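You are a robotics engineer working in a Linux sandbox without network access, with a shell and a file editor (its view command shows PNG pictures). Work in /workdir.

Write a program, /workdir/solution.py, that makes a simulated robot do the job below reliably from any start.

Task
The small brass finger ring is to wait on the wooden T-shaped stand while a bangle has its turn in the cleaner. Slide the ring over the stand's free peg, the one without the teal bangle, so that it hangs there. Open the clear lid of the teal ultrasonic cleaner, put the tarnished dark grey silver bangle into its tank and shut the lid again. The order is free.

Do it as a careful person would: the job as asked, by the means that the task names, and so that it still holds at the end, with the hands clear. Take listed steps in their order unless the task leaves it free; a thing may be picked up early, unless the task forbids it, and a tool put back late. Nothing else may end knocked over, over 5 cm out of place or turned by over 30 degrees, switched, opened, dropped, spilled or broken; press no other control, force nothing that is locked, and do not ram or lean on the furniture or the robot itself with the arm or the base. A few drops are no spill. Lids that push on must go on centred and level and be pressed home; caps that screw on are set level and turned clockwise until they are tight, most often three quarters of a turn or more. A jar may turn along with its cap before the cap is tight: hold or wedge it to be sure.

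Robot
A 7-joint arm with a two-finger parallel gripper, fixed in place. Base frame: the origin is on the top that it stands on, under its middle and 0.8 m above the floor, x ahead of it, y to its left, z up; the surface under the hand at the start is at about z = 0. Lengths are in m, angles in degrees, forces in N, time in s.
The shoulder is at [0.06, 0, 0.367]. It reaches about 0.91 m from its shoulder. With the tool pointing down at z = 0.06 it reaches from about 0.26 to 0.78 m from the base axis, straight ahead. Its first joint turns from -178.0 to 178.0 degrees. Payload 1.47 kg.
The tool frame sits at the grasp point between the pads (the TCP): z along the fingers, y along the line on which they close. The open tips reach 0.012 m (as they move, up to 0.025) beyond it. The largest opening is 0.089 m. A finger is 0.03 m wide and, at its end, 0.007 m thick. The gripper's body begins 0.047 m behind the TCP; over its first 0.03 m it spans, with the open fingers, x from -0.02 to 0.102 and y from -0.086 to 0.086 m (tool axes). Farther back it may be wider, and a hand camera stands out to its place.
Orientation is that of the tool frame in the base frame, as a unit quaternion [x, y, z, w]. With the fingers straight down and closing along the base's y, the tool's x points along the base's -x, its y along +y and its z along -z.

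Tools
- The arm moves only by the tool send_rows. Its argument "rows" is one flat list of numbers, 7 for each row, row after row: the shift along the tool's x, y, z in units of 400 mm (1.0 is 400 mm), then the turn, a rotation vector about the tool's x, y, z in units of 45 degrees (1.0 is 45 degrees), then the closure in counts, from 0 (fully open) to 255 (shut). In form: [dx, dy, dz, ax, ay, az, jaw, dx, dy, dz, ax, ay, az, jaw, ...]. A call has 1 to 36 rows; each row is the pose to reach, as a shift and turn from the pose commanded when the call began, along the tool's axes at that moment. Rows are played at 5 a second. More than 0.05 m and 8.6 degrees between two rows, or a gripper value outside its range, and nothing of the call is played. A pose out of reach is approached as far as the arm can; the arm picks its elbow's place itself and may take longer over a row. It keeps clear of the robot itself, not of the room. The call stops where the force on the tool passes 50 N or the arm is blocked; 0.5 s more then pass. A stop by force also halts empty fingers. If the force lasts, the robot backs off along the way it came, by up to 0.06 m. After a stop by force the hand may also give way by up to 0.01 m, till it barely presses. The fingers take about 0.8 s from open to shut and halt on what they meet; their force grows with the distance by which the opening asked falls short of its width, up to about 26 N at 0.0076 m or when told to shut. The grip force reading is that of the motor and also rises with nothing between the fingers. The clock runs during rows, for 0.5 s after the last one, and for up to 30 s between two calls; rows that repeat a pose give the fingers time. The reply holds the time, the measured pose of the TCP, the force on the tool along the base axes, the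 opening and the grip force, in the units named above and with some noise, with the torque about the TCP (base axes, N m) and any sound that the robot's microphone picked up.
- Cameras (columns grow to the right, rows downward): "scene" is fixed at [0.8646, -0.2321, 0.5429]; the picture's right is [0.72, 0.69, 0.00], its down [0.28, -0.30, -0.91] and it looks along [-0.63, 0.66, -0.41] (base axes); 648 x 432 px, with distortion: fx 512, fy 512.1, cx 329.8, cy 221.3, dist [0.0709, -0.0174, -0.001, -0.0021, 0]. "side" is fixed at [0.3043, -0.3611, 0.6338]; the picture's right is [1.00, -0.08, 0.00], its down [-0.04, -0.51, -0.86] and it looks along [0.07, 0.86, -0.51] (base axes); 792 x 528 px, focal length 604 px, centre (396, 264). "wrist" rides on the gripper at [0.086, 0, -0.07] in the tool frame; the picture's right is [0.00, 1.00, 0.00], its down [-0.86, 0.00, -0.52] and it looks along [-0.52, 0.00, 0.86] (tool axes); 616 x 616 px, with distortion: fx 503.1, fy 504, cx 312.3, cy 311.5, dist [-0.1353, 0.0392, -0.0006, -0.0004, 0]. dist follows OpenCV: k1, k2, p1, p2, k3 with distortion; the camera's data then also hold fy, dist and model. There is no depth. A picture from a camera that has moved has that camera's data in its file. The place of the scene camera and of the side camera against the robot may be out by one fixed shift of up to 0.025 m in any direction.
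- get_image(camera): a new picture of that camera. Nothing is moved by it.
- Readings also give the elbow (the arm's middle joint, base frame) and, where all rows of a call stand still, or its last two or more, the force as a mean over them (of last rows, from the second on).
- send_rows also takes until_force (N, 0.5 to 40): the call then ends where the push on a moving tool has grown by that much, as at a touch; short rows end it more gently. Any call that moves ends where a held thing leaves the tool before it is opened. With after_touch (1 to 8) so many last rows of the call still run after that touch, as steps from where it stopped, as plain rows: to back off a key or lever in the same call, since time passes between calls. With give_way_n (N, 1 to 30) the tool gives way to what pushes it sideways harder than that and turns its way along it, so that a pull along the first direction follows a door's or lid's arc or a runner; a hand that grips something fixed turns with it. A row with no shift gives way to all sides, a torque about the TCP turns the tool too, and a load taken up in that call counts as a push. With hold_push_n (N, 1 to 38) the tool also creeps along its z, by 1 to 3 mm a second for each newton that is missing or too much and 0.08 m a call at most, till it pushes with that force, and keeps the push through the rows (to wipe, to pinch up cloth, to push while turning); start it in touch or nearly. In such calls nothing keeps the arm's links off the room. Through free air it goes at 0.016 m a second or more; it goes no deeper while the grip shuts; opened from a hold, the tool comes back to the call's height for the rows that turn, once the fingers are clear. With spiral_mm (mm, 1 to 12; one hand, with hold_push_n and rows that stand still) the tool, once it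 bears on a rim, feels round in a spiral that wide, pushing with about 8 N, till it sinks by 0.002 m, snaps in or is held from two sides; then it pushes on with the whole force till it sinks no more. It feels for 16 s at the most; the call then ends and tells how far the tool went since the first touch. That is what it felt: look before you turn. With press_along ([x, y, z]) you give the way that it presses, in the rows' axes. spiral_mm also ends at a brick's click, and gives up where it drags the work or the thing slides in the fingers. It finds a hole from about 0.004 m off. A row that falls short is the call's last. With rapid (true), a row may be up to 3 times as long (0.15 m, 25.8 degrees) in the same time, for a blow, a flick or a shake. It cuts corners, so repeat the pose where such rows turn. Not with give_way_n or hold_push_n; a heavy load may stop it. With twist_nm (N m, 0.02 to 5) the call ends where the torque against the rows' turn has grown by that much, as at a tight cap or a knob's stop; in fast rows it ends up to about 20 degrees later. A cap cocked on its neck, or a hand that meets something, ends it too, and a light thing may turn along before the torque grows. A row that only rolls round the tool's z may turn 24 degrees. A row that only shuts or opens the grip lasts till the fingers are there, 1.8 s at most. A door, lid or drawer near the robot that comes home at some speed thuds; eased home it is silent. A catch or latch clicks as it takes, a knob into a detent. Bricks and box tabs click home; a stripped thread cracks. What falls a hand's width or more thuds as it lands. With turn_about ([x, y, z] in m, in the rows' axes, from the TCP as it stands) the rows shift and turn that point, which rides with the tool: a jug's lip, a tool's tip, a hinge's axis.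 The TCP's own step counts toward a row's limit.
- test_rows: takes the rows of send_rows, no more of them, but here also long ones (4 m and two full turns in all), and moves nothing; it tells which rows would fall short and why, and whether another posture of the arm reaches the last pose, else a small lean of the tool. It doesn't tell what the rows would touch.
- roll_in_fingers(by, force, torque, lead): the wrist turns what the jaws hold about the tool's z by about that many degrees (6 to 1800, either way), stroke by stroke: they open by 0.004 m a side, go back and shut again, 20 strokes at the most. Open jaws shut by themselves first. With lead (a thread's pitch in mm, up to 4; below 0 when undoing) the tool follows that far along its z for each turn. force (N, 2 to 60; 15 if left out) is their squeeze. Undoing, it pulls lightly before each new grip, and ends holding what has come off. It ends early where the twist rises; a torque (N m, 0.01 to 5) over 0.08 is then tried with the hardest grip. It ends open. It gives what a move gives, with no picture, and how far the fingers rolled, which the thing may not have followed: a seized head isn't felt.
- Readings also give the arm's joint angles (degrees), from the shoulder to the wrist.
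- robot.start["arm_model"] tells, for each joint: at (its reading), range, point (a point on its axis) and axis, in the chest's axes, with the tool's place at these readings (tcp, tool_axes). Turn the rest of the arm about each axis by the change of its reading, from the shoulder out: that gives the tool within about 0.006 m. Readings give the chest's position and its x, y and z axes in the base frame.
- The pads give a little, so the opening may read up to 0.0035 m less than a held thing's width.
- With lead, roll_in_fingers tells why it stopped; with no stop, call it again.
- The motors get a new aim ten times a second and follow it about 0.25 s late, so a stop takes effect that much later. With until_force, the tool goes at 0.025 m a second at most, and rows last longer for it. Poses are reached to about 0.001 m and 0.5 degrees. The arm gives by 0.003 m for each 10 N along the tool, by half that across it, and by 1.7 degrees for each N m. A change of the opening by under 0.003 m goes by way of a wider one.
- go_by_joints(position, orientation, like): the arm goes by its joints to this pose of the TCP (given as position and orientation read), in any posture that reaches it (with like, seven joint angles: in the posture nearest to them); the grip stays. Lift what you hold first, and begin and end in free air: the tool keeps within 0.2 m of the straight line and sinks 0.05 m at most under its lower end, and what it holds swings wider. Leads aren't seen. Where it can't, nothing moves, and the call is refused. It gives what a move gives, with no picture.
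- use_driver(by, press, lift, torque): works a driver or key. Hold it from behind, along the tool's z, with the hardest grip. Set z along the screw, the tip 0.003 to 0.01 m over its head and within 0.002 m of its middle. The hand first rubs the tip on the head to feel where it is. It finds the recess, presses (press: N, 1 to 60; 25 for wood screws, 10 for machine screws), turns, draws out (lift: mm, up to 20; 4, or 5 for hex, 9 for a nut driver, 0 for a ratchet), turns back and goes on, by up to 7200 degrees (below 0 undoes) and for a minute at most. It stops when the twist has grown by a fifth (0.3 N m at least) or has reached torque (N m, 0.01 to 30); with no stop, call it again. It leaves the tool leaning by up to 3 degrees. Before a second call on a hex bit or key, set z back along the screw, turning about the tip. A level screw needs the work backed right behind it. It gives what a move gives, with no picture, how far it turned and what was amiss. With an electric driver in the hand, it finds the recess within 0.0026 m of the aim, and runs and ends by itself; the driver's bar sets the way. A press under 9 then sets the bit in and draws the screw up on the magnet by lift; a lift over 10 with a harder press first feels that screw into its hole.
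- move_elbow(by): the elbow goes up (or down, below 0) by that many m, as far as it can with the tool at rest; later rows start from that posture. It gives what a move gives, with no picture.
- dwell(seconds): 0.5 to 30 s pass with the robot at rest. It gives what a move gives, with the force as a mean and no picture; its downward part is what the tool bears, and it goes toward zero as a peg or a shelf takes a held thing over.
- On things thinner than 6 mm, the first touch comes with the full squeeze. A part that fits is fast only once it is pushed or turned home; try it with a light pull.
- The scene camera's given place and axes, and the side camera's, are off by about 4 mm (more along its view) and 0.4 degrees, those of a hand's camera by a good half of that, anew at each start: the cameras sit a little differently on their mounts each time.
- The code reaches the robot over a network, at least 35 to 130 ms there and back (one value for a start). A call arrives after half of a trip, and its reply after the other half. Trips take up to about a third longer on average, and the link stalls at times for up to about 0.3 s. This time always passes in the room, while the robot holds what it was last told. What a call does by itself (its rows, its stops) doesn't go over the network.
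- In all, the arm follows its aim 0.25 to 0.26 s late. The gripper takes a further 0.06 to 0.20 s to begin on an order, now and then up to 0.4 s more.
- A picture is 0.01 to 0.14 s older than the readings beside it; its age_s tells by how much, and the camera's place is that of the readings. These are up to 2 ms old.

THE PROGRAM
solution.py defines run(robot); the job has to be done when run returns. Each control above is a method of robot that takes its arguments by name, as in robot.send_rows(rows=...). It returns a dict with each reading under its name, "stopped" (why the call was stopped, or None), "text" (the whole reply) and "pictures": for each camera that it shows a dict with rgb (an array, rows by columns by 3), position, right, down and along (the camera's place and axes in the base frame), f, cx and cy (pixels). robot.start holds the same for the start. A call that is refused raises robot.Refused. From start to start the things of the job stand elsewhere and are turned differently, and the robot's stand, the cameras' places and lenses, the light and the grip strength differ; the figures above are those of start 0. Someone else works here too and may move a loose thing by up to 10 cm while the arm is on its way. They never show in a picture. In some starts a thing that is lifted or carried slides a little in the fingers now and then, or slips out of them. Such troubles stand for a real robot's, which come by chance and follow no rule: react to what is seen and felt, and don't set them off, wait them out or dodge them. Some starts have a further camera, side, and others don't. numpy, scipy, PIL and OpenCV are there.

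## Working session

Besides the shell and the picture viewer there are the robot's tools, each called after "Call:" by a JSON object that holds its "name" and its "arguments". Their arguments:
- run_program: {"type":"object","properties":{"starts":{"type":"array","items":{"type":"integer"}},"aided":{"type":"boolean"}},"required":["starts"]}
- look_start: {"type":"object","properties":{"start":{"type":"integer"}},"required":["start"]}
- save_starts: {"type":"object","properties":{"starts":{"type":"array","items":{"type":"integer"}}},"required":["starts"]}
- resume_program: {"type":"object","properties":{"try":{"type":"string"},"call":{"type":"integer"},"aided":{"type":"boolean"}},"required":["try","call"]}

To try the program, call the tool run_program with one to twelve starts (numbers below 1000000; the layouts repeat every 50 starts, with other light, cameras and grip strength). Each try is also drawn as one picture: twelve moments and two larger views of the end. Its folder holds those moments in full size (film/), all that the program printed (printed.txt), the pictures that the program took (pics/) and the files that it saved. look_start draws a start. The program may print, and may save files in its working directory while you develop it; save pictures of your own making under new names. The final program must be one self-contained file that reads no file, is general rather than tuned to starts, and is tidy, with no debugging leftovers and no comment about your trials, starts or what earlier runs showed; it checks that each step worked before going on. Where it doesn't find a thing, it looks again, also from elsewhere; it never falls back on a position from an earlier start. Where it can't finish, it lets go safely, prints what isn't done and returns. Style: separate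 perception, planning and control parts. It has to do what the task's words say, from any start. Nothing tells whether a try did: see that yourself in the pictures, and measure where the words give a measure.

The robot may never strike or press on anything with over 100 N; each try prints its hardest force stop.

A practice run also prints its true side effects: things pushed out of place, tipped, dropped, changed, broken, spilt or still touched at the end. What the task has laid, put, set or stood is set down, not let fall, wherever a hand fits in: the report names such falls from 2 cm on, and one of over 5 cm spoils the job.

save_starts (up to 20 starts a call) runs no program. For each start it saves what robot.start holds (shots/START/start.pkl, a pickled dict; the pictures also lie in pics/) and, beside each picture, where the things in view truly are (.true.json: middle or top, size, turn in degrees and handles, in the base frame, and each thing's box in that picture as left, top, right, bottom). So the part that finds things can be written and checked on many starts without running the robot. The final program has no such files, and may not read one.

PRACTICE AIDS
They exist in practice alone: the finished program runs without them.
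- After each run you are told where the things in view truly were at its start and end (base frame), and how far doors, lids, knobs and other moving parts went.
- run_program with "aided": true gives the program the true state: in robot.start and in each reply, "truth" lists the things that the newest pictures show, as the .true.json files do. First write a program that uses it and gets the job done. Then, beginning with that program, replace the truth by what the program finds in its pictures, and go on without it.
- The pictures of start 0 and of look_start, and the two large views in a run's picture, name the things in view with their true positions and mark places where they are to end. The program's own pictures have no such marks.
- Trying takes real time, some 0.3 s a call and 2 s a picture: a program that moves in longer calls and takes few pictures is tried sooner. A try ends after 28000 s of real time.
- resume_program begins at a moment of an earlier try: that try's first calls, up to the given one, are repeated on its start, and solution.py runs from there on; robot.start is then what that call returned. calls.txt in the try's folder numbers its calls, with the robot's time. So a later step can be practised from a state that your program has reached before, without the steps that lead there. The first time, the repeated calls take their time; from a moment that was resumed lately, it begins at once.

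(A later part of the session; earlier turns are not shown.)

Call:
{"name": "run_program", "arguments": {"starts": [2,4,5,7]}}

```text
start 2: the program ran to its end; ended at 380 s after 211 calls; force stops 0; side effects: none; picture: runs/016_start2/film.png
truly, at the start (base frame, m): grimy brass ring middle [0.27, 0.056, 0.002], turned -96.0 degrees; right peg of the stand top [0.397, 0.43, 0.215], turned 0.0 degrees; cleaner's lid middle [0.51, 0.358, 0.095], turned to -0.0 degrees (shut 0.0, open 100.0); grimy silver bangle middle [0.484, 0.05, 0.002], turned 17.0 degrees; cleaner's tank top [0.51, 0.36, 0.035], turned 0.0 degrees; enamelled bangle middle [0.293, 0.444, 0.191], turned 0.0 degrees
truly, at the end (base frame, m): grimy brass ring middle [0.397, 0.433, 0.208], turned -179.0 degrees; right peg of the stand top [0.398, 0.43, 0.215], turned 0.0 degrees; cleaner's lid middle [0.51, 0.358, 0.095], turned to -0.0 degrees (shut 0.0, open 100.0); grimy silver bangle middle [0.51, 0.36, 0.038], turned 16.0 degrees; enamelled bangle middle [0.293, 0.444, 0.191], turned 0.0 degrees; display stand middle [0.343, 0.44, 0.114], turned 0.0 degrees; cleaner's time key middle [0.47, 0.28, 0.035], slid to -0.0 (shut 0.0, open 0.002); small glass bead middle [0.266, 0.332, 0.002], turned -21.0 degrees; small glass bead middle [0.256, 0.353, 0.002], turned -83.0 degrees; ear wire middle [0.245, 0.304, 0.001], turned -127.0 degrees; jump ring middle [0.245, 0.33, 0.0], turned 137.0 degrees; ultrasonic cleaner middle [0.51, 0.341, 0.046], turned 0.0 degrees; small wooden bead middle [0.245, 0.392, 0.002], turned -152.0 degrees; beaded ball middle [0.204, 0.26, 0.011], turned 32.0 degrees; ear wire middle [0.209, 0.326, 0.001], turned 0.0 degrees; earring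 hook middle [0.206, 0.307, 0.002], turned to -0.0 degrees (shut -100.0, open 100.0)
truly, parts that move: cleaner's lid turns from 0 (shut) to 100 (open) degrees: -0 at the start, -0 to 96.7 on the way, -0 at the end; cleaner's time key slides from 0 (shut) to 2 (open) mm: -0 at the start, -0 to -0 on the way, -0 at the end; cleaner's start key slides from 0 (shut) to 2 (open) mm: -0 at the start, -0 to -0 on the way, -0 at the end; UV lamp's start key slides from 0 (shut) to 2 (open) mm: -0 at the start, -0 to -0 on the way, -0 at the end; UV lamp's drawer slides from 0 (shut) to 85 (open) mm: 0 at the start, 0 to 0 on the way, 0 at the end; earring hook turns from -100 (shut) to 100 (open) degrees: -0 at the start, -0 to -0 on the way, -0 at the end; organiser lid turns from 0 (shut) to 178 (open) degrees: -0 at the start, -0 to -0 on the way, -0 at the end
hang_ring: stopped in row 8: the held thing left the tool; the commanded pose is now the measured one
check_hold: the ring slipped out of the fingers
The job is done.

start 4: the program ran to its end; ended at 359 s after 213 calls; force stops 0; side effects: none; picture: runs/016_start4/film.png
truly, at the start (base frame, m): grimy brass ring middle [0.317, 0.087, 0.002], turned -86.0 degrees; right peg of the stand top [0.447, 0.43, 0.215], turned 0.0 degrees; cleaner's lid middle [0.56, 0.358, 0.095], turned to -0.0 degrees (shut 0.0, open 100.0); grimy silver bangle middle [0.427, -0.021, 0.002], turned -73.0 degrees; cleaner's tank top [0.56, 0.36, 0.035], turned 0.0 degrees; enamelled bangle middle [0.343, 0.444, 0.191], turned 0.0 degrees; engraved barrel bead middle [0.164, 0.356, 0.006], turned -65.0 degrees; engraved barrel bead middle [0.136, 0.339, 0.005], turned 99.0 degrees; wire hoop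 middle [0.122, 0.412, 0.004], turned 62.0 degrees; spiral bead earring middle [0.199, 0.392, 0.006], turned 0.0 degrees; abalone shell middle [0.154, 0.457, 0.008], turned 0.0 degrees; wire hoop middle [0.123, 0.413, 0.003], turned 80.0 degrees; brooch needle middle [0.17, 0.383, 0.002], turned to -0.0 degrees (shut 0.0, open 120.0); zigzag tube bead middle [0.133, 0.325, 0.004], turned 71.0 degrees; wire hoop middle [0.122, 0.411, 0.002], turned 65.0 degrees; zigzag tube bead middle [0.145, 0.322, 0.004], turned -173.0 degrees
truly, at the end (base frame, m): grimy brass ring middle [0.448, 0.433, 0.208], turned -4.0 degrees; right peg of the stand top [0.448, 0.43, 0.215], turned 0.0 degrees; cleaner's lid middle [0.56, 0.358, 0.095], turned to -0.0 degrees (shut 0.0, open 100.0); grimy silver bangle middle [0.56, 0.361, 0.038], turned 108.0 degrees; cleaner's tank top [0.56, 0.36, 0.035], turned 0.0 degrees; enamelled bangle middle [0.343, 0.444, 0.191], turned 0.0 degrees; display stand middle [0.393, 0.44, 0.114], turned 0.0 degrees; cleaner's time key middle [0.52, 0.28, 0.035], slid to -0.0 (shut 0.0, open 0.002); small glass bead middle [0.316, 0.332, 0.002], turned -21.0 degrees; small glass bead middle [0.306, 0.353, 0.002], turned -83.0 degrees; ear wire middle [0.295, 0.304, 0.001], turned -127.0 degrees; jump ring middle [0.295, 0.33, 0.0], turned 137.0 degrees; ultrasonic cleaner middle [0.56, 0.341, 0.046], turned 0.0 degrees; small wooden bead middle [0.295, 0.392, 0.002], turned -152.0 degrees; beaded ball middle [0.254, 0.26, 0.011], turned 32.0 degrees; ear wire middle [0.259, 0.326, 0.001], turned 0.0 degrees
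truly, parts that move: cleaner's lid turns from 0 (shut) to 100 (open) degrees: -0 at the start, -0 to 97 on the way, -0 at the end; brooch needle turns from 0 (shut) to 120 (open) degrees: -0 at the start, -0 to -0 on the way, -0 at the end; threaded glass bead turns from -152 (shut) to 168 (open) degrees: -0 at the start, -0 to -0 on the way, -0 at the end; cleaner's time key slides from 0 (shut) to 2 (open) mm: -0 at the start, -0 to -0 on the way, -0 at the end; earring hook turns from -100 (shut) to 100 (open) degrees: -0 at the start, -0 to -0 on the way, -0 at the end; cleaner's start key slides from 0 (shut) to 2 (open) mm: -0 at the start, -0 to -0 on the way, -0 at the end; UV lamp's start key slides from 0 (shut) to 2 (open) mm: -0 at the start, -0 to -0 on the way, -0 at the end; UV lamp's drawer slides from 0 (shut) to 85 (open) mm: 0 at the start, 0 to 0 on the way, 0 at the end
load_bangle: stopped in row 6: the held thing left the tool; the commanded pose is now the measured one
check_hold: the bangle slipped out of the fingers
load_bangle: stopped in row 3: the held thing left the tool; the commanded pose is now the measured one
check_hold: the bangle slipped out of the fingers
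The job is done.

start 5: the program ran to its end; ended at 331 s after 188 calls; force stops 0; side effects: none; picture: runs/016_start5/film.png
truly, at the start (base frame, m): grimy brass ring middle [0.58, 0.084, 0.002], turned -144.0 degrees; right peg of the stand top [0.397, 0.43, 0.215], turned 0.0 degrees; cleaner's lid middle [0.51, 0.358, 0.095], turned to -0.0 degrees (shut 0.0, open 100.0); grimy silver bangle middle [0.431, 0.057, 0.002], turned 170.0 degrees; cleaner's tank top [0.51, 0.36, 0.035], turned 0.0 degrees; enamelled bangle middle [0.293, 0.444, 0.191], turned 0.0 degrees; findings dish middle [0.29, 0.16, 0.014], turned 0.0 degrees; cleaner's time key middle [0.47, 0.28, 0.035], slid to -0.0 (shut 0.0, open 0.002); ear wire middle [0.361, 0.125, 0.001], turned 64.0 degrees; small wooden bead middle [0.256, 0.227, 0.002], turned 155.0 degrees; beaded ball middle [0.204, 0.26, 0.011], turned 32.0 degrees; cleaner's start key middle [0.55, 0.28, 0.035], slid to -0.0 (shut 0.0, open 0.002); display stand middle [0.343, 0.44, 0.114], turned 0.0 degrees; silver thread spool middle [0.159, 0.187, 0.012], turned -178.0 degrees; ear wire middle [0.245, 0.304, 0.001], turned -127.0 degrees; crochet bead middle [0.166, 0.244, 0.013], turned 8.0 degrees
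truly, at the end (base frame, m): grimy brass ring middle [0.397, 0.433, 0.208], turned 7.0 degrees; right peg of the stand top [0.397, 0.43, 0.215], turned 0.0 degrees; cleaner's lid middle [0.51, 0.358, 0.095], turned to -0.0 degrees (shut 0.0, open 100.0); grimy silver bangle middle [0.51, 0.36, 0.038], turned 170.0 degrees; cleaner's tank top [0.51, 0.36, 0.035], turned 0.0 degrees; enamelled bangle middle [0.293, 0.444, 0.191], turned 0.0 degrees; display stand middle [0.343, 0.44, 0.114], turned 0.0 degrees; cleaner's time key middle [0.47, 0.28, 0.035], slid to -0.0 (shut 0.0, open 0.002); small glass bead middle [0.266, 0.332, 0.002], turned -21.0 degrees; small glass bead middle [0.256, 0.353, 0.002], turned -83.0 degrees; jump ring middle [0.245, 0.33, 0.0], turned 137.0 degrees; ultrasonic cleaner middle [0.51, 0.341, 0.046], turned 0.0 degrees; small wooden bead middle [0.245, 0.392, 0.002], turned -152.0 degrees; beaded ball middle [0.204, 0.26, 0.011], turned 32.0 degrees; ear wire middle [0.209, 0.326, 0.001], turned 0.0 degrees; earring hook middle [0.206, 0.307, 0.002], turned to -0.0 degrees (shut -100.0, open 100.0)
truly, parts that move: cleaner's lid turns from 0 (shut) to 100 (open) degrees: -0 at the start, -0 to 96.9 on the way, -0 at the end; cleaner's time key slides from 0 (shut) to 2 (open) mm: -0 at the start, -0 to -0 on the way, -0 at the end; cleaner's start key slides from 0 (shut) to 2 (open) mm: -0 at the start, -0 to -0 on the way, -0 at the end; earring hook turns from -100 (shut) to 100 (open) degrees: -0 at the start, -0 to -0 on the way, -0 at the end; UV lamp's start key slides from 0 (shut) to 2 (open) mm: -0 at the start, -0 to -0 on the way, -0 at the end; UV lamp's drawer slides from 0 (shut) to 85 (open) mm: 0 at the start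, 0 to 0 on the way, 0 at the end
hang_ring: stopped in row 11: the held thing left the tool; the commanded pose is now the measured one
check_hold: the ring slipped out of the fingers
The job is done.

start 7: the program ran to its end; ended at 348 s after 199 calls; force stops 0; side effects: none; picture: runs/016_start7/film.png
truly, at the start (base frame, m): grimy brass ring middle [0.602, 0.113, 0.002], turned -177.0 degrees; right peg of the stand top [0.447, 0.43, 0.215], turned 0.0 degrees; cleaner's lid middle [0.56, 0.358, 0.095], turned to -0.0 degrees (shut 0.0, open 100.0); grimy silver bangle middle [0.399, 0.285, 0.002], turned 135.0 degrees; cleaner's tank top [0.56, 0.36, 0.035], turned 0.0 degrees; ear wire middle [0.411, 0.125, 0.001], turned 64.0 degrees; findings dish middle [0.34, 0.16, 0.014], turned 0.0 degrees; small glass bead middle [0.286, 0.166, 0.002], turned 168.0 degrees
truly, at the end (base frame, m): grimy brass ring middle [0.448, 0.434, 0.208], turned 176.0 degrees; right peg of the stand top [0.447, 0.43, 0.215], turned 0.0 degrees; cleaner's lid middle [0.56, 0.358, 0.095], turned to -0.0 degrees (shut 0.0, open 100.0); grimy silver bangle middle [0.562, 0.361, 0.038], turned 54.0 degrees; cleaner's tank top [0.56, 0.36, 0.035], turned 0.0 degrees; enamelled bangle middle [0.343, 0.444, 0.191], turned 0.0 degrees; display stand middle [0.393, 0.44, 0.114], turned 0.0 degrees; cleaner's time key middle [0.52, 0.28, 0.035], slid to -0.0 (shut 0.0, open 0.002); small glass bead middle [0.316, 0.332, 0.002], turned -21.0 degrees; small glass bead middle [0.306, 0.353, 0.002], turned -83.0 degrees; ear wire middle [0.295, 0.304, 0.001], turned -127.0 degrees; jump ring middle [0.295, 0.33, 0.0], turned 137.0 degrees; ultrasonic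 cleaner middle [0.56, 0.341, 0.046], turned 0.0 degrees; small wooden bead middle [0.295, 0.392, 0.002], turned -152.0 degrees; beaded ball middle [0.254, 0.26, 0.011], turned 32.0 degrees; ear wire middle [0.259, 0.326, 0.001], turned 0.0 degrees
truly, parts that move: cleaner's lid turns from 0 (shut) to 100 (open) degrees: -0 at the start, -0 to 97.7 on the way, -0 at the end; cleaner's time key slides from 0 (shut) to 2 (open) mm: -0 at the start, -0 to -0 on the way, -0 at the end; cleaner's start key slides from 0 (shut) to 2 (open) mm: -0 at the start, -0 to -0 on the way, -0 at the end; earring hook turns from -100 (shut) to 100 (open) degrees: -0 at the start, -0 to -0 on the way, -0 at the end; UV lamp's start key slides from 0 (shut) to 2 (open) mm: -0 at the start, -0 to -0 on the way, -0 at the end; UV lamp's drawer slides from 0 (shut) to 85 (open) mm: 0 at the start, 0 to 0 on the way, 0 at the end
load_bangle: stopped in row 6: the held thing left the tool; the commanded pose is now the measured one
check_hold: the bangle slipped out of the fingers
The job is done.
```

```bash
cd /workdir && ls && wc -l src/*.py && cat dev/build.sh && cat dev/hook.py && cat src/0_geometry.py src/1_models.py
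```

```text
__pycache__
dev
pics
runs
shots
solution.py
src
src_v1
start0
tab.py
v
  108 src/0_geometry.py
  132 src/1_models.py
  379 src/2_perception.py
  347 src/3_planning.py
   93 src/4_control.py
  388 src/5_task.py
 1447 total
#!/bin/bash
# dev build: sources + logging wrapper
cd /workdir
cat src/[0-5]_*.py > solution.py
cat >> solution.py <<'P'


def fmt(P): return f"{np.round(P[:3,3]*1000,1)} {np.round(Rotation.from_matrix(P[:3,:3]).as_euler('xyz',degrees=True),1)}"
np.set_printoptions(suppress=True, linewidth=200)
P
[ -n "$1" ] && cat "$1" >> solution.py
cat dev/hook.py >> solution.py
python -m py_compile solution.py


# ---- development wrapper: logs every call and reply
import pickle as _pickle, traceback as _tb
class _Proxy:
    def __init__(s, robot):
        s._r = robot; s.start = robot.start; s.Refused = robot.Refused; s.calls = []
    def __getattr__(s, name):
        def call(**kw):
            try: out = getattr(s._r, name)(**kw)
            except s._r.Refused as e:
                s.calls.append((name, kw, ('refused', str(e)))); print('   [refused]', name, str(e)[:200]); raise
            keep = dict(out)
            keep['pictures'] = {c: dict(p, rgb=cv2.imencode('.png', p['rgb'])[1]) for c, p in out.get('pictures', {}).items()}
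            s.calls.append((name, kw, keep))
            if out.get('stopped') and 'as much as was asked' not in out['stopped']: print('   [stop]', len(s.calls), name, out['stopped'][:150])
            return out
        return call
_run = run
def run(robot):
    p = _Proxy(robot)
    try: _run(p)
    except Exception: print(_tb.format_exc()[-700:])
    _pickle.dump(dict(start=robot.start, calls=p.calls), open('log.pkl', 'wb'))
import builtins as _b, io as _io, time as _time
_f = open('dev.txt', 'w')
def print(*a):
    s = _io.StringIO(); _b.print(*a, file=s); s = s.getvalue()
    _f.write(s); _f.flush()
    if not s.startswith((' ', '==', 'mount', 'cleaner ', 'stand ')): _b.print(s, end='')
"""Put a bangle into an ultrasonic cleaner and hang a ring on a T-shaped stand.

Lengths are in m and poses are 4x4 matrices. The cleaner and the stand each have a frame
with its origin on the table under their middle, x to their right and y to their back.
"""
import collections
import functools
import itertools

import cv2
import numpy as np
from scipy.spatial.transform import Rotation


class Trouble(Exception):
    """A step did not work out."""


# ------------------------------------------------------------------------------ geometry

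def unit(v):
    v = np.asarray(v, float)
    return v / (np.linalg.norm(v, axis=-1, keepdims=True) + 1e-12)


def rigid(position=(0, 0, 0), rotation=np.eye(3)):
    pose = np.eye(4)
    pose[:3, :3], pose[:3, 3] = rotation, position
    return pose


def shift(x=0.0, y=0.0, z=0.0):
    return rigid((x, y, z))


def turn(axis, degrees):
    return rigid(rotation=Rotation.from_euler(axis, degrees, degrees=True).as_matrix())


def twist(vector):
    """Pose from a shift and a rotation vector."""
    return rigid(vector[:3], cv2.Rodrigues(np.array(vector[3:], float))[0])


def untwist(pose):
    return np.r_[pose[:3, 3], Rotation.from_matrix(pose[:3, :3]).as_rotvec()]


def inverse(pose):
    return rigid(-pose[:3, 3] @ pose[:3, :3], pose[:3, :3].T)


def apply(pose, points):
    return np.asarray(points) @ pose[:3, :3].T + pose[:3, 3]


def separation(a, b):
    """Distance and angle in degrees between two poses."""
    step = untwist(inverse(a) @ b)
    return np.linalg.norm(step[:3]), np.degrees(np.linalg.norm(step[3:]))


def blend(a, b, share):
    """The pose at a share of the straight way from one pose to another."""
    return a @ twist(untwist(inverse(a) @ b) * share)


def heading(vector):
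    return np.degrees(np.arctan2(vector[1], vector[0]))


def wrap(degrees):
    return (degrees + 180) % 360 - 180


def circle(count):
    angles = (np.arange(count) + 0.5) * 2 * np.pi / count
    return np.c_[np.cos(angles), np.sin(angles), np.zeros(count)]


def lattice(box, step):
    """Points that fill a box (x0, x1, y0, y1, z0, z1), corners included."""
    ticks = [np.linspace(a, b, int(np.ceil((b - a) / step)) + 1) for a, b in np.reshape(box, (3, 2))]
    return np.stack(np.meshgrid(*ticks), -1).reshape(-1, 3)


def corners(box):
    return lattice(box, 100)


def box_distance(points, box):
    """Signed distance of points from a box."""
    low, high = np.reshape(box, (3, 2)).T
    outside = np.maximum(low - points, points - high)
    return np.linalg.norm(np.maximum(outside, 0), axis=-1) + np.minimum(outside.max(-1), 0)


def pinhole(points):
    return points[..., :2] / np.maximum(points[..., 2:], 1e-3)


def in_polygon(points, polygon):
    """Which points lie in a convex polygon with anticlockwise corners."""
    side, offset = np.roll(polygon, -1, 0) - polygon, points[:, None] - polygon
    return (side[:, 0] * offset[..., 1] > side[:, 1] * offset[..., 0]).all(1)


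DOWN = turn('x', 180)


# -------------------------------------------------------------------------------- models

class Solid:
    """Convex parts, given by their corners, that stand out from their ground in a tone."""

    def __init__(self, tone, *parts):
        self.tone, self.parts = tone, parts

    def outline(self, camera):
        """Points of the silhouette seen from a camera pose, and points just outside them."""
        to_camera = inverse(camera)
        hulls = []
        for part in self.parts:
            flat = pinhole(apply(to_camera, part)).astype(np.float32)
            order = cv2.convexHull(flat, returnPoints=False)[:, 0]
            hulls.append((part[order], flat[order]))
        points, beyond = [np.zeros((0, 3))], [np.zeros((0, 3))]
        for hull, flat in hulls:
            marks = np.r_[0, np.cumsum(np.linalg.norm(np.roll(flat, -1, 0) - flat, axis=1))]
            spots = np.arange(0.004, min(marks[-1], 6), 0.008)
            side = np.searchsorted(marks, spots) - 1
            along = (np.roll(hull, -1, 0) - hull)[side]
            edge = hull[side] + along * ((spots - marks[side]) / np.diff(marks)[side])[:, None]
            outside = edge + 1e-4 * unit(np.cross(along, edge - camera[:3, 3]))
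            for _, other in hulls:
                if other is not flat:
                    free = ~in_polygon(pinhole(apply(to_camera, outside)), other)
                    edge, outside = edge[free], outside[free]
            points.append(edge)
            beyond.append(outside)
        return np.vstack(points), np.vstack(beyond)


class Hoop:
    """A ring of round wire about the z axis, with its yellowness and ruddiness."""

    tone = 'tint'

    def __init__(self, name, radius, wire, colour, colour_slack):
        self.name, self.radius, self.wire = name, radius, wire
        self.colour, self.colour_slack = colour, colour_slack
        self.width = 2 * (radius + wire)

    def outline(self, camera):
        spokes = circle(48)
        core = spokes * self.radius
        across = unit(np.cross(np.cross([0, 0, 1], spokes), core - camera[:3, 3]))
        core, across = np.r_[core, core], np.r_[across, -across]
        return core + across * self.wire, core + across * (self.wire + 1e-4)


def rod(start, end, radius):
    """Corners of a rod that lies across the x axis."""
    start, end = np.array(start), np.array(end)
    rim = radius * circle(12)[:, :2] @ [[1, 0, 0], np.cross(unit(end - start), [1, 0, 0])]
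    return np.r_[start + rim, end + rim]


def tank_edge(margin):
    """The edge of the tank's opening, widened by a margin."""
    spokes = circle(64)
    return np.sign(spokes) * abs(spokes) ** 0.417 * [0.074 + margin, 0.051 + margin, 0] + [0, 0, 0.092]


RING = Hoop('ring', 0.010, 0.002, (0.12, 0.07), (0.085, 0.08))
BANGLE = Hoop('bangle', 0.032, 0.002, (0.015, 0.002), (0.045, 0.03))

TANK_FLOOR = 0.035
HINGE = shift(0, 0.064, 0.095)
LID_OPEN = 98
TAB = Solid('light', corners([-0.018, 0.018, -0.076, -0.059, 0.0935, 0.097]))
CLEANER = [Solid('red', tank_edge(0)), Solid('dark', corners([-0.018, 0.018, -0.089, -0.071, 0.0345, 0.0345]))]
CLEANER_BOXES = [[-0.088, 0.088, -0.063, 0.07, 0, 0.098], [-0.054, 0.054, -0.099, -0.06, 0, 0.038]]
LID_BOXES = [[-0.088, 0.088, -0.062, 0.064, 0.092, 0.098], [-0.018, 0.018, -0.076, -0.059, 0.093, 0.098]]
BEHIND_BOX = [-2, 2, 0.215, 2, 0, 2]
CLEANER_PATTERN = [('teal', 0.092, [(tank_edge(0.005), 1), (tank_edge(-0.008), -0.5), (tank_edge(-0.02), -0.5)])]

PEG_X = 0.052
PEG = np.array([[0, 0.014, 0.212], [0, -0.0292, 0.212], [0, -0.0375, 0.218]])  # root, bend, tip
STAND_BOXES = [[-0.0745, 0.0745, -0.042, 0.042, 0, 0.015], [-0.0095, 0.0095, 0.016, 0.031, 0.015, 0.2],
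               [-0.0745, 0.0745, 0.014, 0.033, 0.2, 0.2235]]
PEGS_BOX = [-0.088, 0.088, -0.04, 0.014, 0.15, 0.226]
STAND = [Solid('warm', *map(corners, STAND_BOXES),
               *[rod(PEG[k] + [x, 0, 0], PEG[k + 1] + [x, 0, 0], 0.003) for x in (-PEG_X, PEG_X) for k in (0, 1)])]
STAND_PATTERN = [('wood', 0.015, [(lattice([-0.07, 0.07, -0.038, 0.038, 0, 0], 0.008), 0.5),
                                  (lattice([-0.08, 0.08, -0.05, -0.05, 0, 0], 0.004), -0.25),
                                  (lattice([-0.083, -0.083, -0.04, 0.04, 0, 0], 0.004), -0.125),
                                  (lattice([0.083, 0.083, -0.04, 0.04, 0, 0], 0.004), -0.125)]),
                 ('wood', 0.2235, [(lattice([-0.07, 0.07, 0.018, 0.029, 0, 0], 0.004), 0.5),
                                   (lattice([-0.08, 0.08, 0.044, 0.044, 0, 0], 0.004), -0.25)])]

WIDE_OPEN = 0.0889


def fingertip(gap):
    """How far the fingertips reach beyond the TCP at an opening."""
    return np.sqrt(0.055 ** 2 - ((gap - 0.018) / 2) ** 2) - 0.0299


def fingers(gap):
    """Pads, plates and ribs of both fingers in the tool frame."""
    parts = []
    for half, inner, outer, end, rounding in ((0.0148, 0.0002, 0.003, 0.00095, 0.003),
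                                              (0.01615, 0.002, 0.0071, 0.00025, 0.0035),
                                              (0.008, 0.004, 0.0134, 0.0126, 0.001)):
        arc = circle(16)[:4, :2] * rounding + [half - rounding, -end - rounding]
        profile = np.r_[arc, [[half, -0.039]]]
        plate = np.array([(side * x, y + gap / 2, z + fingertip(gap))
                          for x, z in profile for side in (-1, 1) for y in (inner, outer)])
        parts += [plate, plate * [1, -1, 1]]
    return Solid('dark', *parts)


def hand_boxes(gap):
    """Boxes in the tool frame round the fingers, their linkage, the body, the camera and the wrist."""
    y, z = gap / 2, fingertip(gap)
    half = [[-0.0162, 0.0162, y, y + 0.0071, z - 0.039, z],
            [-0.009, 0.009, y, y + 0.0134, z - 0.045, z - 0.0126],
            [-0.019, 0.019, y, y + 0.02, z - 0.052, z - 0.038],
            [-0.019, 0.019, y, y + 0.035, z - 0.066, z - 0.05],
            [-0.02, 0.02, 0, max(y + 0.042, 0.052), -0.09, z - 0.064]]
    mirrored = [[x0, x1, -y1, -y0, z0, z1] for x0, x1, y0, y1, z0, z1 in half]
    return half + mirrored + [[-0.05, 0.04, -0.052, 0.052, -0.15, -0.08], [0.04, 0.102, -0.018, 0.018, -0.14, -0.05],
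                              [-0.045, 0.045, -0.045, 0.045, -0.29, -0.15]]


@functools.lru_cache(maxsize=32)
def hand_points(gap):
    boxes = hand_boxes(gap)
    return np.vstack([lattice(box, 0.005 if box[5] > -0.02 else 0.015) for box in boxes])
```

```bash
cd /workdir && cat src/2_perception.py
```

```text
# ---------------------------------------------------------------------------- perception

def camera_pose(picture):
    axes = np.c_[picture['right'], picture['down'], picture['along']]
    return rigid(picture['position'], Rotation.from_matrix(axes).as_matrix())


def sample(image, pixels):
    pixels = pixels.astype(np.float32)
    return cv2.remap(image, pixels[..., 0], pixels[..., 1], cv2.INTER_LINEAR, borderMode=cv2.BORDER_REPLICATE)


def disc(size):
    return cv2.getStructuringElement(cv2.MORPH_ELLIPSE, (size, size))


def ramp(values, low, high):
    return np.clip((values - low) / (high - low), 0, 1)


class View:
    """A white-balanced picture of the hand camera, with the poses of camera and tool."""

    def __init__(self, picture, tool, mount, gap):
        self.tool, self.pose, self.gap = tool, tool @ mount, gap
        self.focal = np.array([picture['f'], picture.get('fy', picture['f'])])
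        self.centre = np.array([picture['cx'], picture['cy']])
        self.distortion = picture.get('dist', np.zeros(5))
        self.rgb = picture['rgb']
        pale = self.rgb[::4, ::4].reshape(-1, 3) + 1.0
        pale = pale[pale.max(1) <= max(250, np.percentile(pale.max(1), 50))]
        pale = pale[pale.min(1) >= np.percentile(pale.min(1), 65)]
        self.white = np.median(pale, 0).astype(np.float32)
        self.clear = self._beside_hand()
        self.tones = {}

    def _beside_hand(self):
        mask = np.zeros(self.rgb.shape[:2], np.uint8)
        mask[4:-4, 4:-4] = 1
        for box in hand_boxes(self.gap)[:8]:
            pixels = self.project(apply(self.tool, lattice(box, 0.02)))
            cv2.fillConvexPoly(mask, cv2.convexHull(np.clip(pixels, -3000, 3000).astype(np.int32)), 0)
        return cv2.erode(mask, disc(7))

    def project(self, points):
        x, y = np.moveaxis(pinhole(apply(inverse(self.pose), points)), -1, 0)
        k1, k2, p1, p2, k3 = self.distortion
        square = np.minimum(x * x + y * y, 1.5)
        gain = 1 + square * (k1 + square * (k2 + square * k3))
        return np.stack([x * gain + 2 * p1 * x * y + p2 * (square + 2 * x * x),
                         y * gain + 2 * p2 * x * y + p1 * (square + 2 * y * y)], -1) * self.focal + self.centre

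    def shows(self, pixels, mask=1):
        """Which pixels lie in the picture, beside the hand and in a mask."""
        columns, rows = np.moveaxis(np.clip(pixels, 0, np.array(self.clear.shape[::-1]) - 1).astype(int), -1, 0)
        return (self.clear * mask)[rows, columns] > 0

    def tone(self, name):
        """The picture in one tone, on a scale where the table's brightness is about 1."""
        if name not in self.tones:
            self.tones[name] = self._in_tone(name)
        return self.tones[name]

    def _in_tone(self, name):
        red, green, blue = cv2.split(cv2.GaussianBlur(self.rgb / self.white, (0, 0), 0.8))
        light = (red + green + blue) / 3
        total = 3 * light + 0.15
        return {
            'light': lambda: light,
            'dark': lambda: -light,
            'any': lambda: np.log(np.dstack([red, green, blue]) + 0.05),
            'shade': lambda: np.log(light + 0.05),
            'tint': lambda: 10 * (red - blue) / total,
            'warm': lambda: red - blue,
            'red': lambda: red - (green + blue) / 2,
            'yellowness': lambda: (green - blue) / total,
            'ruddiness': lambda: (red - green) / total,
            'colour': lambda: (np.max([red, green, blue], 0) - np.min([red, green, blue], 0)) / total,
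            'teal': lambda: ramp((np.minimum(green, blue) - red) / total, 0.015, 0.045),
            'wood': lambda: ramp((red - blue) / total, 0.06, 0.13) * ramp(red, 0.4, 0.6),
        }[name]()

    def bare(self):
        """Where the picture shows nothing but table: smooth, colourless and not dark."""
        light = self.tone('light')
        rough = cv2.morphologyEx(np.log(light + 0.1), cv2.MORPH_GRADIENT, disc(5)) > 0.25
        return (~rough & (self.tone('colour') < 0.045) & (light > 0.2)).astype(np.uint8)

    def read(self, tone, points):
        """The tone at a 2D array of points in space, and which of them are in sight."""
        pixels = self.project(points)
        return sample(self.tone(tone), pixels), self.shows(pixels)


def find_edges(view, shape, pose, reach, contrast, tone):
    """Pairs a shape's outline with the nearby edges in a picture.

    Gives the outline's points, their edges' pixels and normals, and the outline's number of
    points in sight.
    """
    points, beyond = shape.outline(inverse(pose) @ view.pose)
    pixels = view.project(apply(pose, points))
    normals = unit(view.project(apply(pose, beyond)) - pixels)
    seen = view.shows(pixels)
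    points, pixels, normals = points[seen], pixels[seen], normals[seen]
    if not seen.any():
        return points, pixels, normals, 0
    steps = np.arange(-reach - 1, reach + 1.1, 0.5)
    profile = sample(view.tone(tone or shape.tone), pixels[:, None] + normals[:, None] * steps[:, None])
    fall = profile[:, :-2] - profile[:, 2:]
    if tone == 'any':
        fall = abs(fall).mean(-1)
    peak, height = fall.argmax(1), fall.max(1)
    weight = np.maximum(fall - 0.5 * height[:, None], 0) * (abs(np.arange(fall.shape[1]) - peak[:, None]) <= 4)
    offset = weight @ steps[1:-1] / (weight.sum(1) + 1e-9)
    found = (height > contrast) & (peak > 0) & (peak < fall.shape[1] - 1)
    return points[found], (pixels + normals * offset[:, None])[found], normals[found], len(points)


Fit = collections.namedtuple('Fit', 'pose support count')


def fit_pose(views, shapes, guess, slack, reaches=(10, 6, 4, 3), contrast=0.015, tone=None):
    """Moves shapes from a guessed pose onto their edges in the views.

    slack holds the likely errors of the guess along and about its axes, in mm and degrees.
    The fit's support is the share of the count of outline points in sight that lie on edges.
    """
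    scale = np.r_[np.array(slack[:3]) / 1000, np.radians(slack[3:])]
    state = np.zeros(6)
    for reach in reaches:
        pairs = [(view, *find_edges(view, shape, guess @ twist(state * scale), reach, contrast, tone))
                 for view in views for shape in shapes]

        def misses(trial):
            pose = guess @ twist(trial * scale)
            return np.concatenate([((view.project(apply(pose, points)) - pixels) * normals).sum(1)
                                   for view, points, pixels, normals, _ in pairs])

        slope = (np.array([misses(state + 0.01 * axis) for axis in np.eye(6)]) - misses(state)).T / 0.01
        for _ in range(6):
            miss = misses(state)
            weighted = slope.T * 0.2 / (1 + (miss / max(0.8, reach / 4)) ** 2)
            state = state - np.linalg.solve(weighted @ slope + np.eye(6), weighted @ miss + state)
    count = sum(pair[-1] for pair in pairs)
    return Fit(guess @ twist(state * scale), np.sum(abs(misses(state)) < 1.5) / max(count, 1), count)


def calibrate_mount(views, mount):
    """Corrects the camera's place on the hand by where the open fingers show."""
    for view in views:
        view.clear = np.zeros_like(view.clear)
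        view.clear[4:int(0.95 * len(view.clear)), 4:-4] = 1
        view.pose = np.eye(4)
    shape = fingers(views[0].gap)
    seen_from_camera = Solid(shape.tone, *[apply(inverse(mount), part) for part in shape.parts])
    fit = fit_pose(views, [seen_from_camera], np.eye(4), (3, 3, 3, 0.15, 0.15, 0.15), (30, 15, 6, 3, 3))
    return mount @ inverse(fit.pose), fit.support


def plane_grid(plane, half, cell):
    """A square array of points in the xy plane of a pose."""
    ticks = np.arange(-half, half + cell / 2, cell)
    x, y = np.meshgrid(ticks, ticks)
    return apply(plane, np.stack([x, y, 0 * x], -1)).astype(np.float32)


def match_pattern(views, pattern, cell=0.004, size=320):
    """The upright pose at which a pattern fits the views best, and its score.

    A pattern has layers, each with a tone, a height and weighted groups of points.
    """
    centre = np.mean([view.pose[:2, 3] for view in views], 0)
    spectra = []
    for tone, height, _ in pattern:
        grid = plane_grid(shift(*centre, height), cell * (size - 1) / 2, cell)
        values, seen = map(np.array, zip(*[view.read(tone, grid) for view in views]))
        spectra.append(np.fft.rfft2((values * seen).sum(0) / np.maximum(seen.sum(0), 1)))
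    best = None, -np.inf
    for yaw in range(0, 360, 5):
        product = 0
        for spectrum, (_, _, groups) in zip(spectra, pattern):
            kernel = np.zeros((size, size), np.float32)
            for points, weight in groups:
                columns, rows = -np.round(apply(turn('z', yaw), points)[:, :2] / cell).astype(int).T
                np.add.at(kernel, (rows, columns), weight / len(points))
            product = product + spectrum * np.fft.rfft2(kernel)
        score = np.fft.irfft2(product)
        if score.max() > best[1]:
            best = shift(*grid.reshape(-1, 3)[score.argmax(), :2]) @ turn('z', yaw), score.max()
    return best


def refit_cleaner(views, guess):
    return fit_pose(views, CLEANER + [TAB], guess, (5, 5, 0.3, 0.01, 0.01, 4))


def find_cleaner(views):
    guess, score = match_pattern(views, CLEANER_PATTERN)
    fits = [refit_cleaner(views, guess @ turn('z', yaw)) for yaw in (0, 180)]
    fit = max(fits, key=lambda fit: fit.support)
    print('cleaner', round(score, 2), [float(round(f.support, 2)) for f in fits], fit.count)  # DEV
    return fit.pose if score > 0.5 and fit.support > 0.55 else None


def refit_stand(views, guess):
    return fit_pose(views, STAND, guess, (6, 6, 2, 1, 1, 4), (14, 10, 6, 4, 3))


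def find_stand(views):
    guess, score = match_pattern(views, STAND_PATTERN)
    fit = refit_stand(views, guess)
    print('stand', round(score, 2), round(fit.support, 2), fit.count)  # DEV
    return fit.pose if score > 0.5 and fit.support > 0.55 else None


def loops(view, hoop, plane, half, tones=('shade', 'tint'), stretches=(np.eye(3),), cell=0.001):
    """The strongest thin loops that show in a plane, each as its strength and its points.

    A loop is the hoop's circle under one of the stretches.
    """
    def moved(image, offset):
        return np.roll(image, -np.round(offset[1::-1] / cell).astype(int), (0, 1))

    grid, spokes = plane_grid(plane, half, cell), circle(16)
    outlines = [spokes @ stretch * hoop.radius for stretch in stretches]
    strength, choice = np.zeros(grid.shape[:2], np.float32), np.zeros(grid.shape[:2], int)
    for tone in tones:
        image, seen = view.read(tone, grid)
        thin = cv2.morphologyEx(image, cv2.MORPH_CLOSE, disc(9)) - cv2.morphologyEx(image, cv2.MORPH_OPEN, disc(9))
        thin = cv2.GaussianBlur(thin * seen, (0, 0), 1.0)
        ridges = [thin - np.maximum(moved(thin, 0.007 * spoke), moved(thin, -0.007 * spoke)) for spoke in spokes]
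        for index, outline in enumerate(outlines):
            score = np.sort(np.dstack([moved(ridge, offset) for ridge, offset in zip(ridges, outline)]))[..., 3:8].mean(-1)
            choice[score > strength] = index
            strength = np.maximum(strength, score)
    peaks = (strength > 0.1) & (strength == cv2.dilate(strength, disc(15)))
    found = [(score, centre + outlines[index] @ plane[:3, :3].T)
             for score, centre, index in zip(strength[peaks], grid[peaks], choice[peaks])]
    return sorted(found, key=lambda loop: -loop[0])[:8]


def colour_mismatch(view, hoop, pose):
    """How far the colour at a pose is from the hoop's; below 1 is a match."""
    core = apply(pose, circle(96) * hoop.radius)[None]
    (yellow, seen), (ruddy, _) = view.read('yellowness', core), view.read('ruddiness', core)
    colour = np.array([yellow[seen].mean(), ruddy[seen].mean()]) if seen.any() else np.ones(2)
    view.last_colour = colour  # DEV
    return np.linalg.norm((colour - hoop.colour) / hoop.colour_slack)


def find_hoops(view, hoop, plane, half):
    """Poses of what looks like the hoop lying in a plane, the best colour match first."""
    found = []
    for strength, points in loops(view, hoop, plane, half):
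        guess = rigid(points.mean(0), plane[:3, :3])
        reach = round(0.003 * view.focal[0] / separation(view.pose, guess)[0])
        fit = fit_pose([view], [hoop], guess, (3, 3, 0.1, 0.1, 0.1, 0.01), (reach, reach // 2 + 1, 3), 0.04)
        mismatch = colour_mismatch(view, hoop, fit.pose)
        if mismatch < 1.1 or hoop is BANGLE or strength > 0.25: print('   ', hoop.name, np.round(fit.pose[:3, 3], 4), 'strength %.2f support %.2f' % (strength, fit.support), fit.count, view.last_colour.round(3), 'mismatch %.2f' % mismatch)  # DEV
        if fit.support > 0.45 and mismatch < 1:
            found.append((mismatch, fit.pose))
    return [pose for _, pose in sorted(found, key=lambda entry: entry[0])]


def hoops_on_table(view, hoop, centre, half):
    return find_hoops(view, hoop, shift(centre[0], centre[1], hoop.wire), half)


def ellipse_stretches(hoop):
    """The stretches of a hoop's circle that raising and tilting it can bring about."""
    step = 0.003 / hoop.radius
    stretches = []
    for scale, squash in itertools.product(np.arange(1, 1.55, 0.8 * step), np.arange(0, 0.7, step)):
        count = int(1 + 2.5 * squash / step)
        stretches += [scale * (np.eye(3) - squash * np.outer(axis, axis)) for axis in circle(2 * count)[:count]]
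    return stretches


def hoops_in_space(views, hoop, centre):
    """Rough poses of hoops that may lie raised or tilted, from the ellipses that they make in two views."""
    eyes = np.array([view.pose[:3, 3] for view in views])
    table, stretches = shift(centre[0], centre[1]), ellipse_stretches(hoop)
    for pair in itertools.product(*[loops(view, hoop, table, 0.15, ['tint'], stretches) for view in views]):
        rays = np.array([points.mean(0) for _, points in pair]) - eyes
        lengths = np.linalg.lstsq(rays.T * [1, -1], eyes[1] - eyes[0], rcond=None)[0]
        nearest = eyes + rays * lengths[:, None]
        if np.linalg.norm(nearest[0] - nearest[1]) < 0.004:
            yield shift(*nearest.mean(0))
            for view, (_, points) in zip(views, pair):
                flat = pinhole(apply(inverse(view.pose), points))
                for tilt in cv2.solvePnPGeneric(circle(16) * hoop.radius, flat, np.eye(3), None, flags=cv2.SOLVEPNP_IPPE)[1]:
                    yield rigid(nearest.mean(0), view.pose[:3, :3] @ cv2.Rodrigues(np.nan_to_num(tilt))[0])


def place_of(views, hoop, centre):
    """The hoop's pose, with its axis upwards, from two views, or None."""
    first, second = [hoops_on_table(view, hoop, centre, 0.2) for view in views]
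    for one, other in itertools.product(first, second):
        if separation(one, other)[0] < 0.0025:
            return one
    fits = [fit_pose(views, [hoop], guess, (3, 3, 3, 10, 10, 0.01), (6, 4, 3, 3), 0.04)
            for guess in hoops_in_space(views, hoop, centre)]
    for pose, support, count in sorted(fits, key=lambda fit: -fit.support):
        if support > 0.4: print('    loose', hoop.name, fmt(pose), 'support %.2f' % support, count, 'mismatch %.2f' % colour_mismatch(views[0], hoop, pose))  # DEV
        if support > 0.55 and count > 120 and -0.003 < pose[2, 3] < 0.12 and colour_mismatch(views[0], hoop, pose) < 1:
            sunk = hoop.wire - apply(pose, circle(16) * hoop.radius)[:, 2].min()
            return shift(z=max(0, sunk)) @ (pose if pose[2, 2] > 0 else pose @ DOWN)
    return next(iter(second + first), None)


def held_pose(view, hoop, expected):
    """The pose of a held hoop in the tool frame, or None."""
    fits = [fit_pose([view], [hoop], view.tool @ expected @ shift(x), (4, 0.5, 2, 1, 8, 0.01), (6, 4, 3), 0.04, 'any')
            for x in np.arange(-0.012, 0.0121, 0.002)]
    fit = max(fits, key=lambda fit: fit.support)
    print('    held', hoop.name, fmt(inverse(view.tool) @ fit.pose), 'support %.2f' % fit.support, fit.count, 'gap', view.gap)  # DEV
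    return inverse(view.tool) @ fit.pose if fit.support > 0.5 else None


def lid_is_shut(view, cleaner):
    """Whether the lid's white tab shows where it lies when the lid is shut."""
    fit = fit_pose([view], [TAB], cleaner, (1, 1, 1, 0.01, 0.01, 0.1), (5, 3), contrast=0.06)
    print('    tab', fmt(inverse(cleaner) @ fit.pose), 'support %.2f' % fit.support, fit.count)  # DEV
    return fit.support > 0.6 and separation(fit.pose, cleaner)[0] < 0.0025


def bangle_in_tank(view, cleaner):
    floor = cleaner @ shift(z=TANK_FLOOR + BANGLE.wire)
    found = loops(view, BANGLE, floor, 0.08)
    print('    tank', [(float(round(s, 2)), (1000 * (p.mean(0) - floor[:3, 3])).round()) for s, p in found])  # DEV
    return any(strength > 0.15 and np.linalg.norm(points.mean(0) - floor[:3, 3]) < 0.045 for strength, points in found)


def ring_on_peg(view, stand, peg):
    """Whether the ring shows hanging somewhere along a peg."""
    height = PEG[0, 2] + 0.003 + RING.wire - RING.radius
    fits = [fit_pose([view], [RING], stand @ shift(peg, y, height) @ turn('x', 90), (1, 0.5, 2, 8, 15, 0.01), (4, 3), 0.04, 'any')
            for y in np.arange(PEG[1, 1], PEG[0, 1], 0.003)]
    fit = max(fits, key=lambda fit: fit.support)
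    print('    hanging', fmt(inverse(stand) @ fit.pose), 'support %.2f' % fit.support, fit.count)  # DEV
    return fit.support > 0.55


def free_peg(views, stand):
    """The x, in the stand's frame, of the peg without the teal bangle."""
    def teal_hoop(view, x):
        centres = lattice([x - 0.004, x + 0.004, -0.028, 0.012, 0.183, 0.191], 0.002)[:, None]
        spokes = circle(32)[:, [0, 2, 1]]
        on, off = [np.multiply(*view.read('teal', apply(stand, centres + spokes * radius))) for radius in (0.032, 0.022)]
        return (on - off).mean(1).max()

    left, right = [max(teal_hoop(view, x) for view in views) for x in (-PEG_X, PEG_X)]
    print('    teal %.2f %.2f' % (left, right))  # DEV
    if abs(left - right) < 0.2:
        raise Trouble('cannot tell which peg is free')
    return -PEG_X if left < right else PEG_X


class FreeSpace:
    """Space is known to be empty where some view shows bare table, or the hoop at its place, behind it."""

    def __init__(self, views, hoop=None, place=None):
        self.views, self.bare = views, []
        for view in views:
            bare = view.bare.copy()
            if hoop is not None:
                own = view.project(apply(place, circle(32) * (hoop.width / 2 + 0.004)))
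                cv2.fillConvexPoly(bare, own.astype(np.int32), 1)
            self.bare.append(cv2.erode(bare, disc(9)))

    def doubts(self, points):
        """How many of the points are not known to be empty."""
        for view, bare in zip(self.views, self.bare):
            points = points[~view.shows(view.project(points), bare)]
        return len(points)
```

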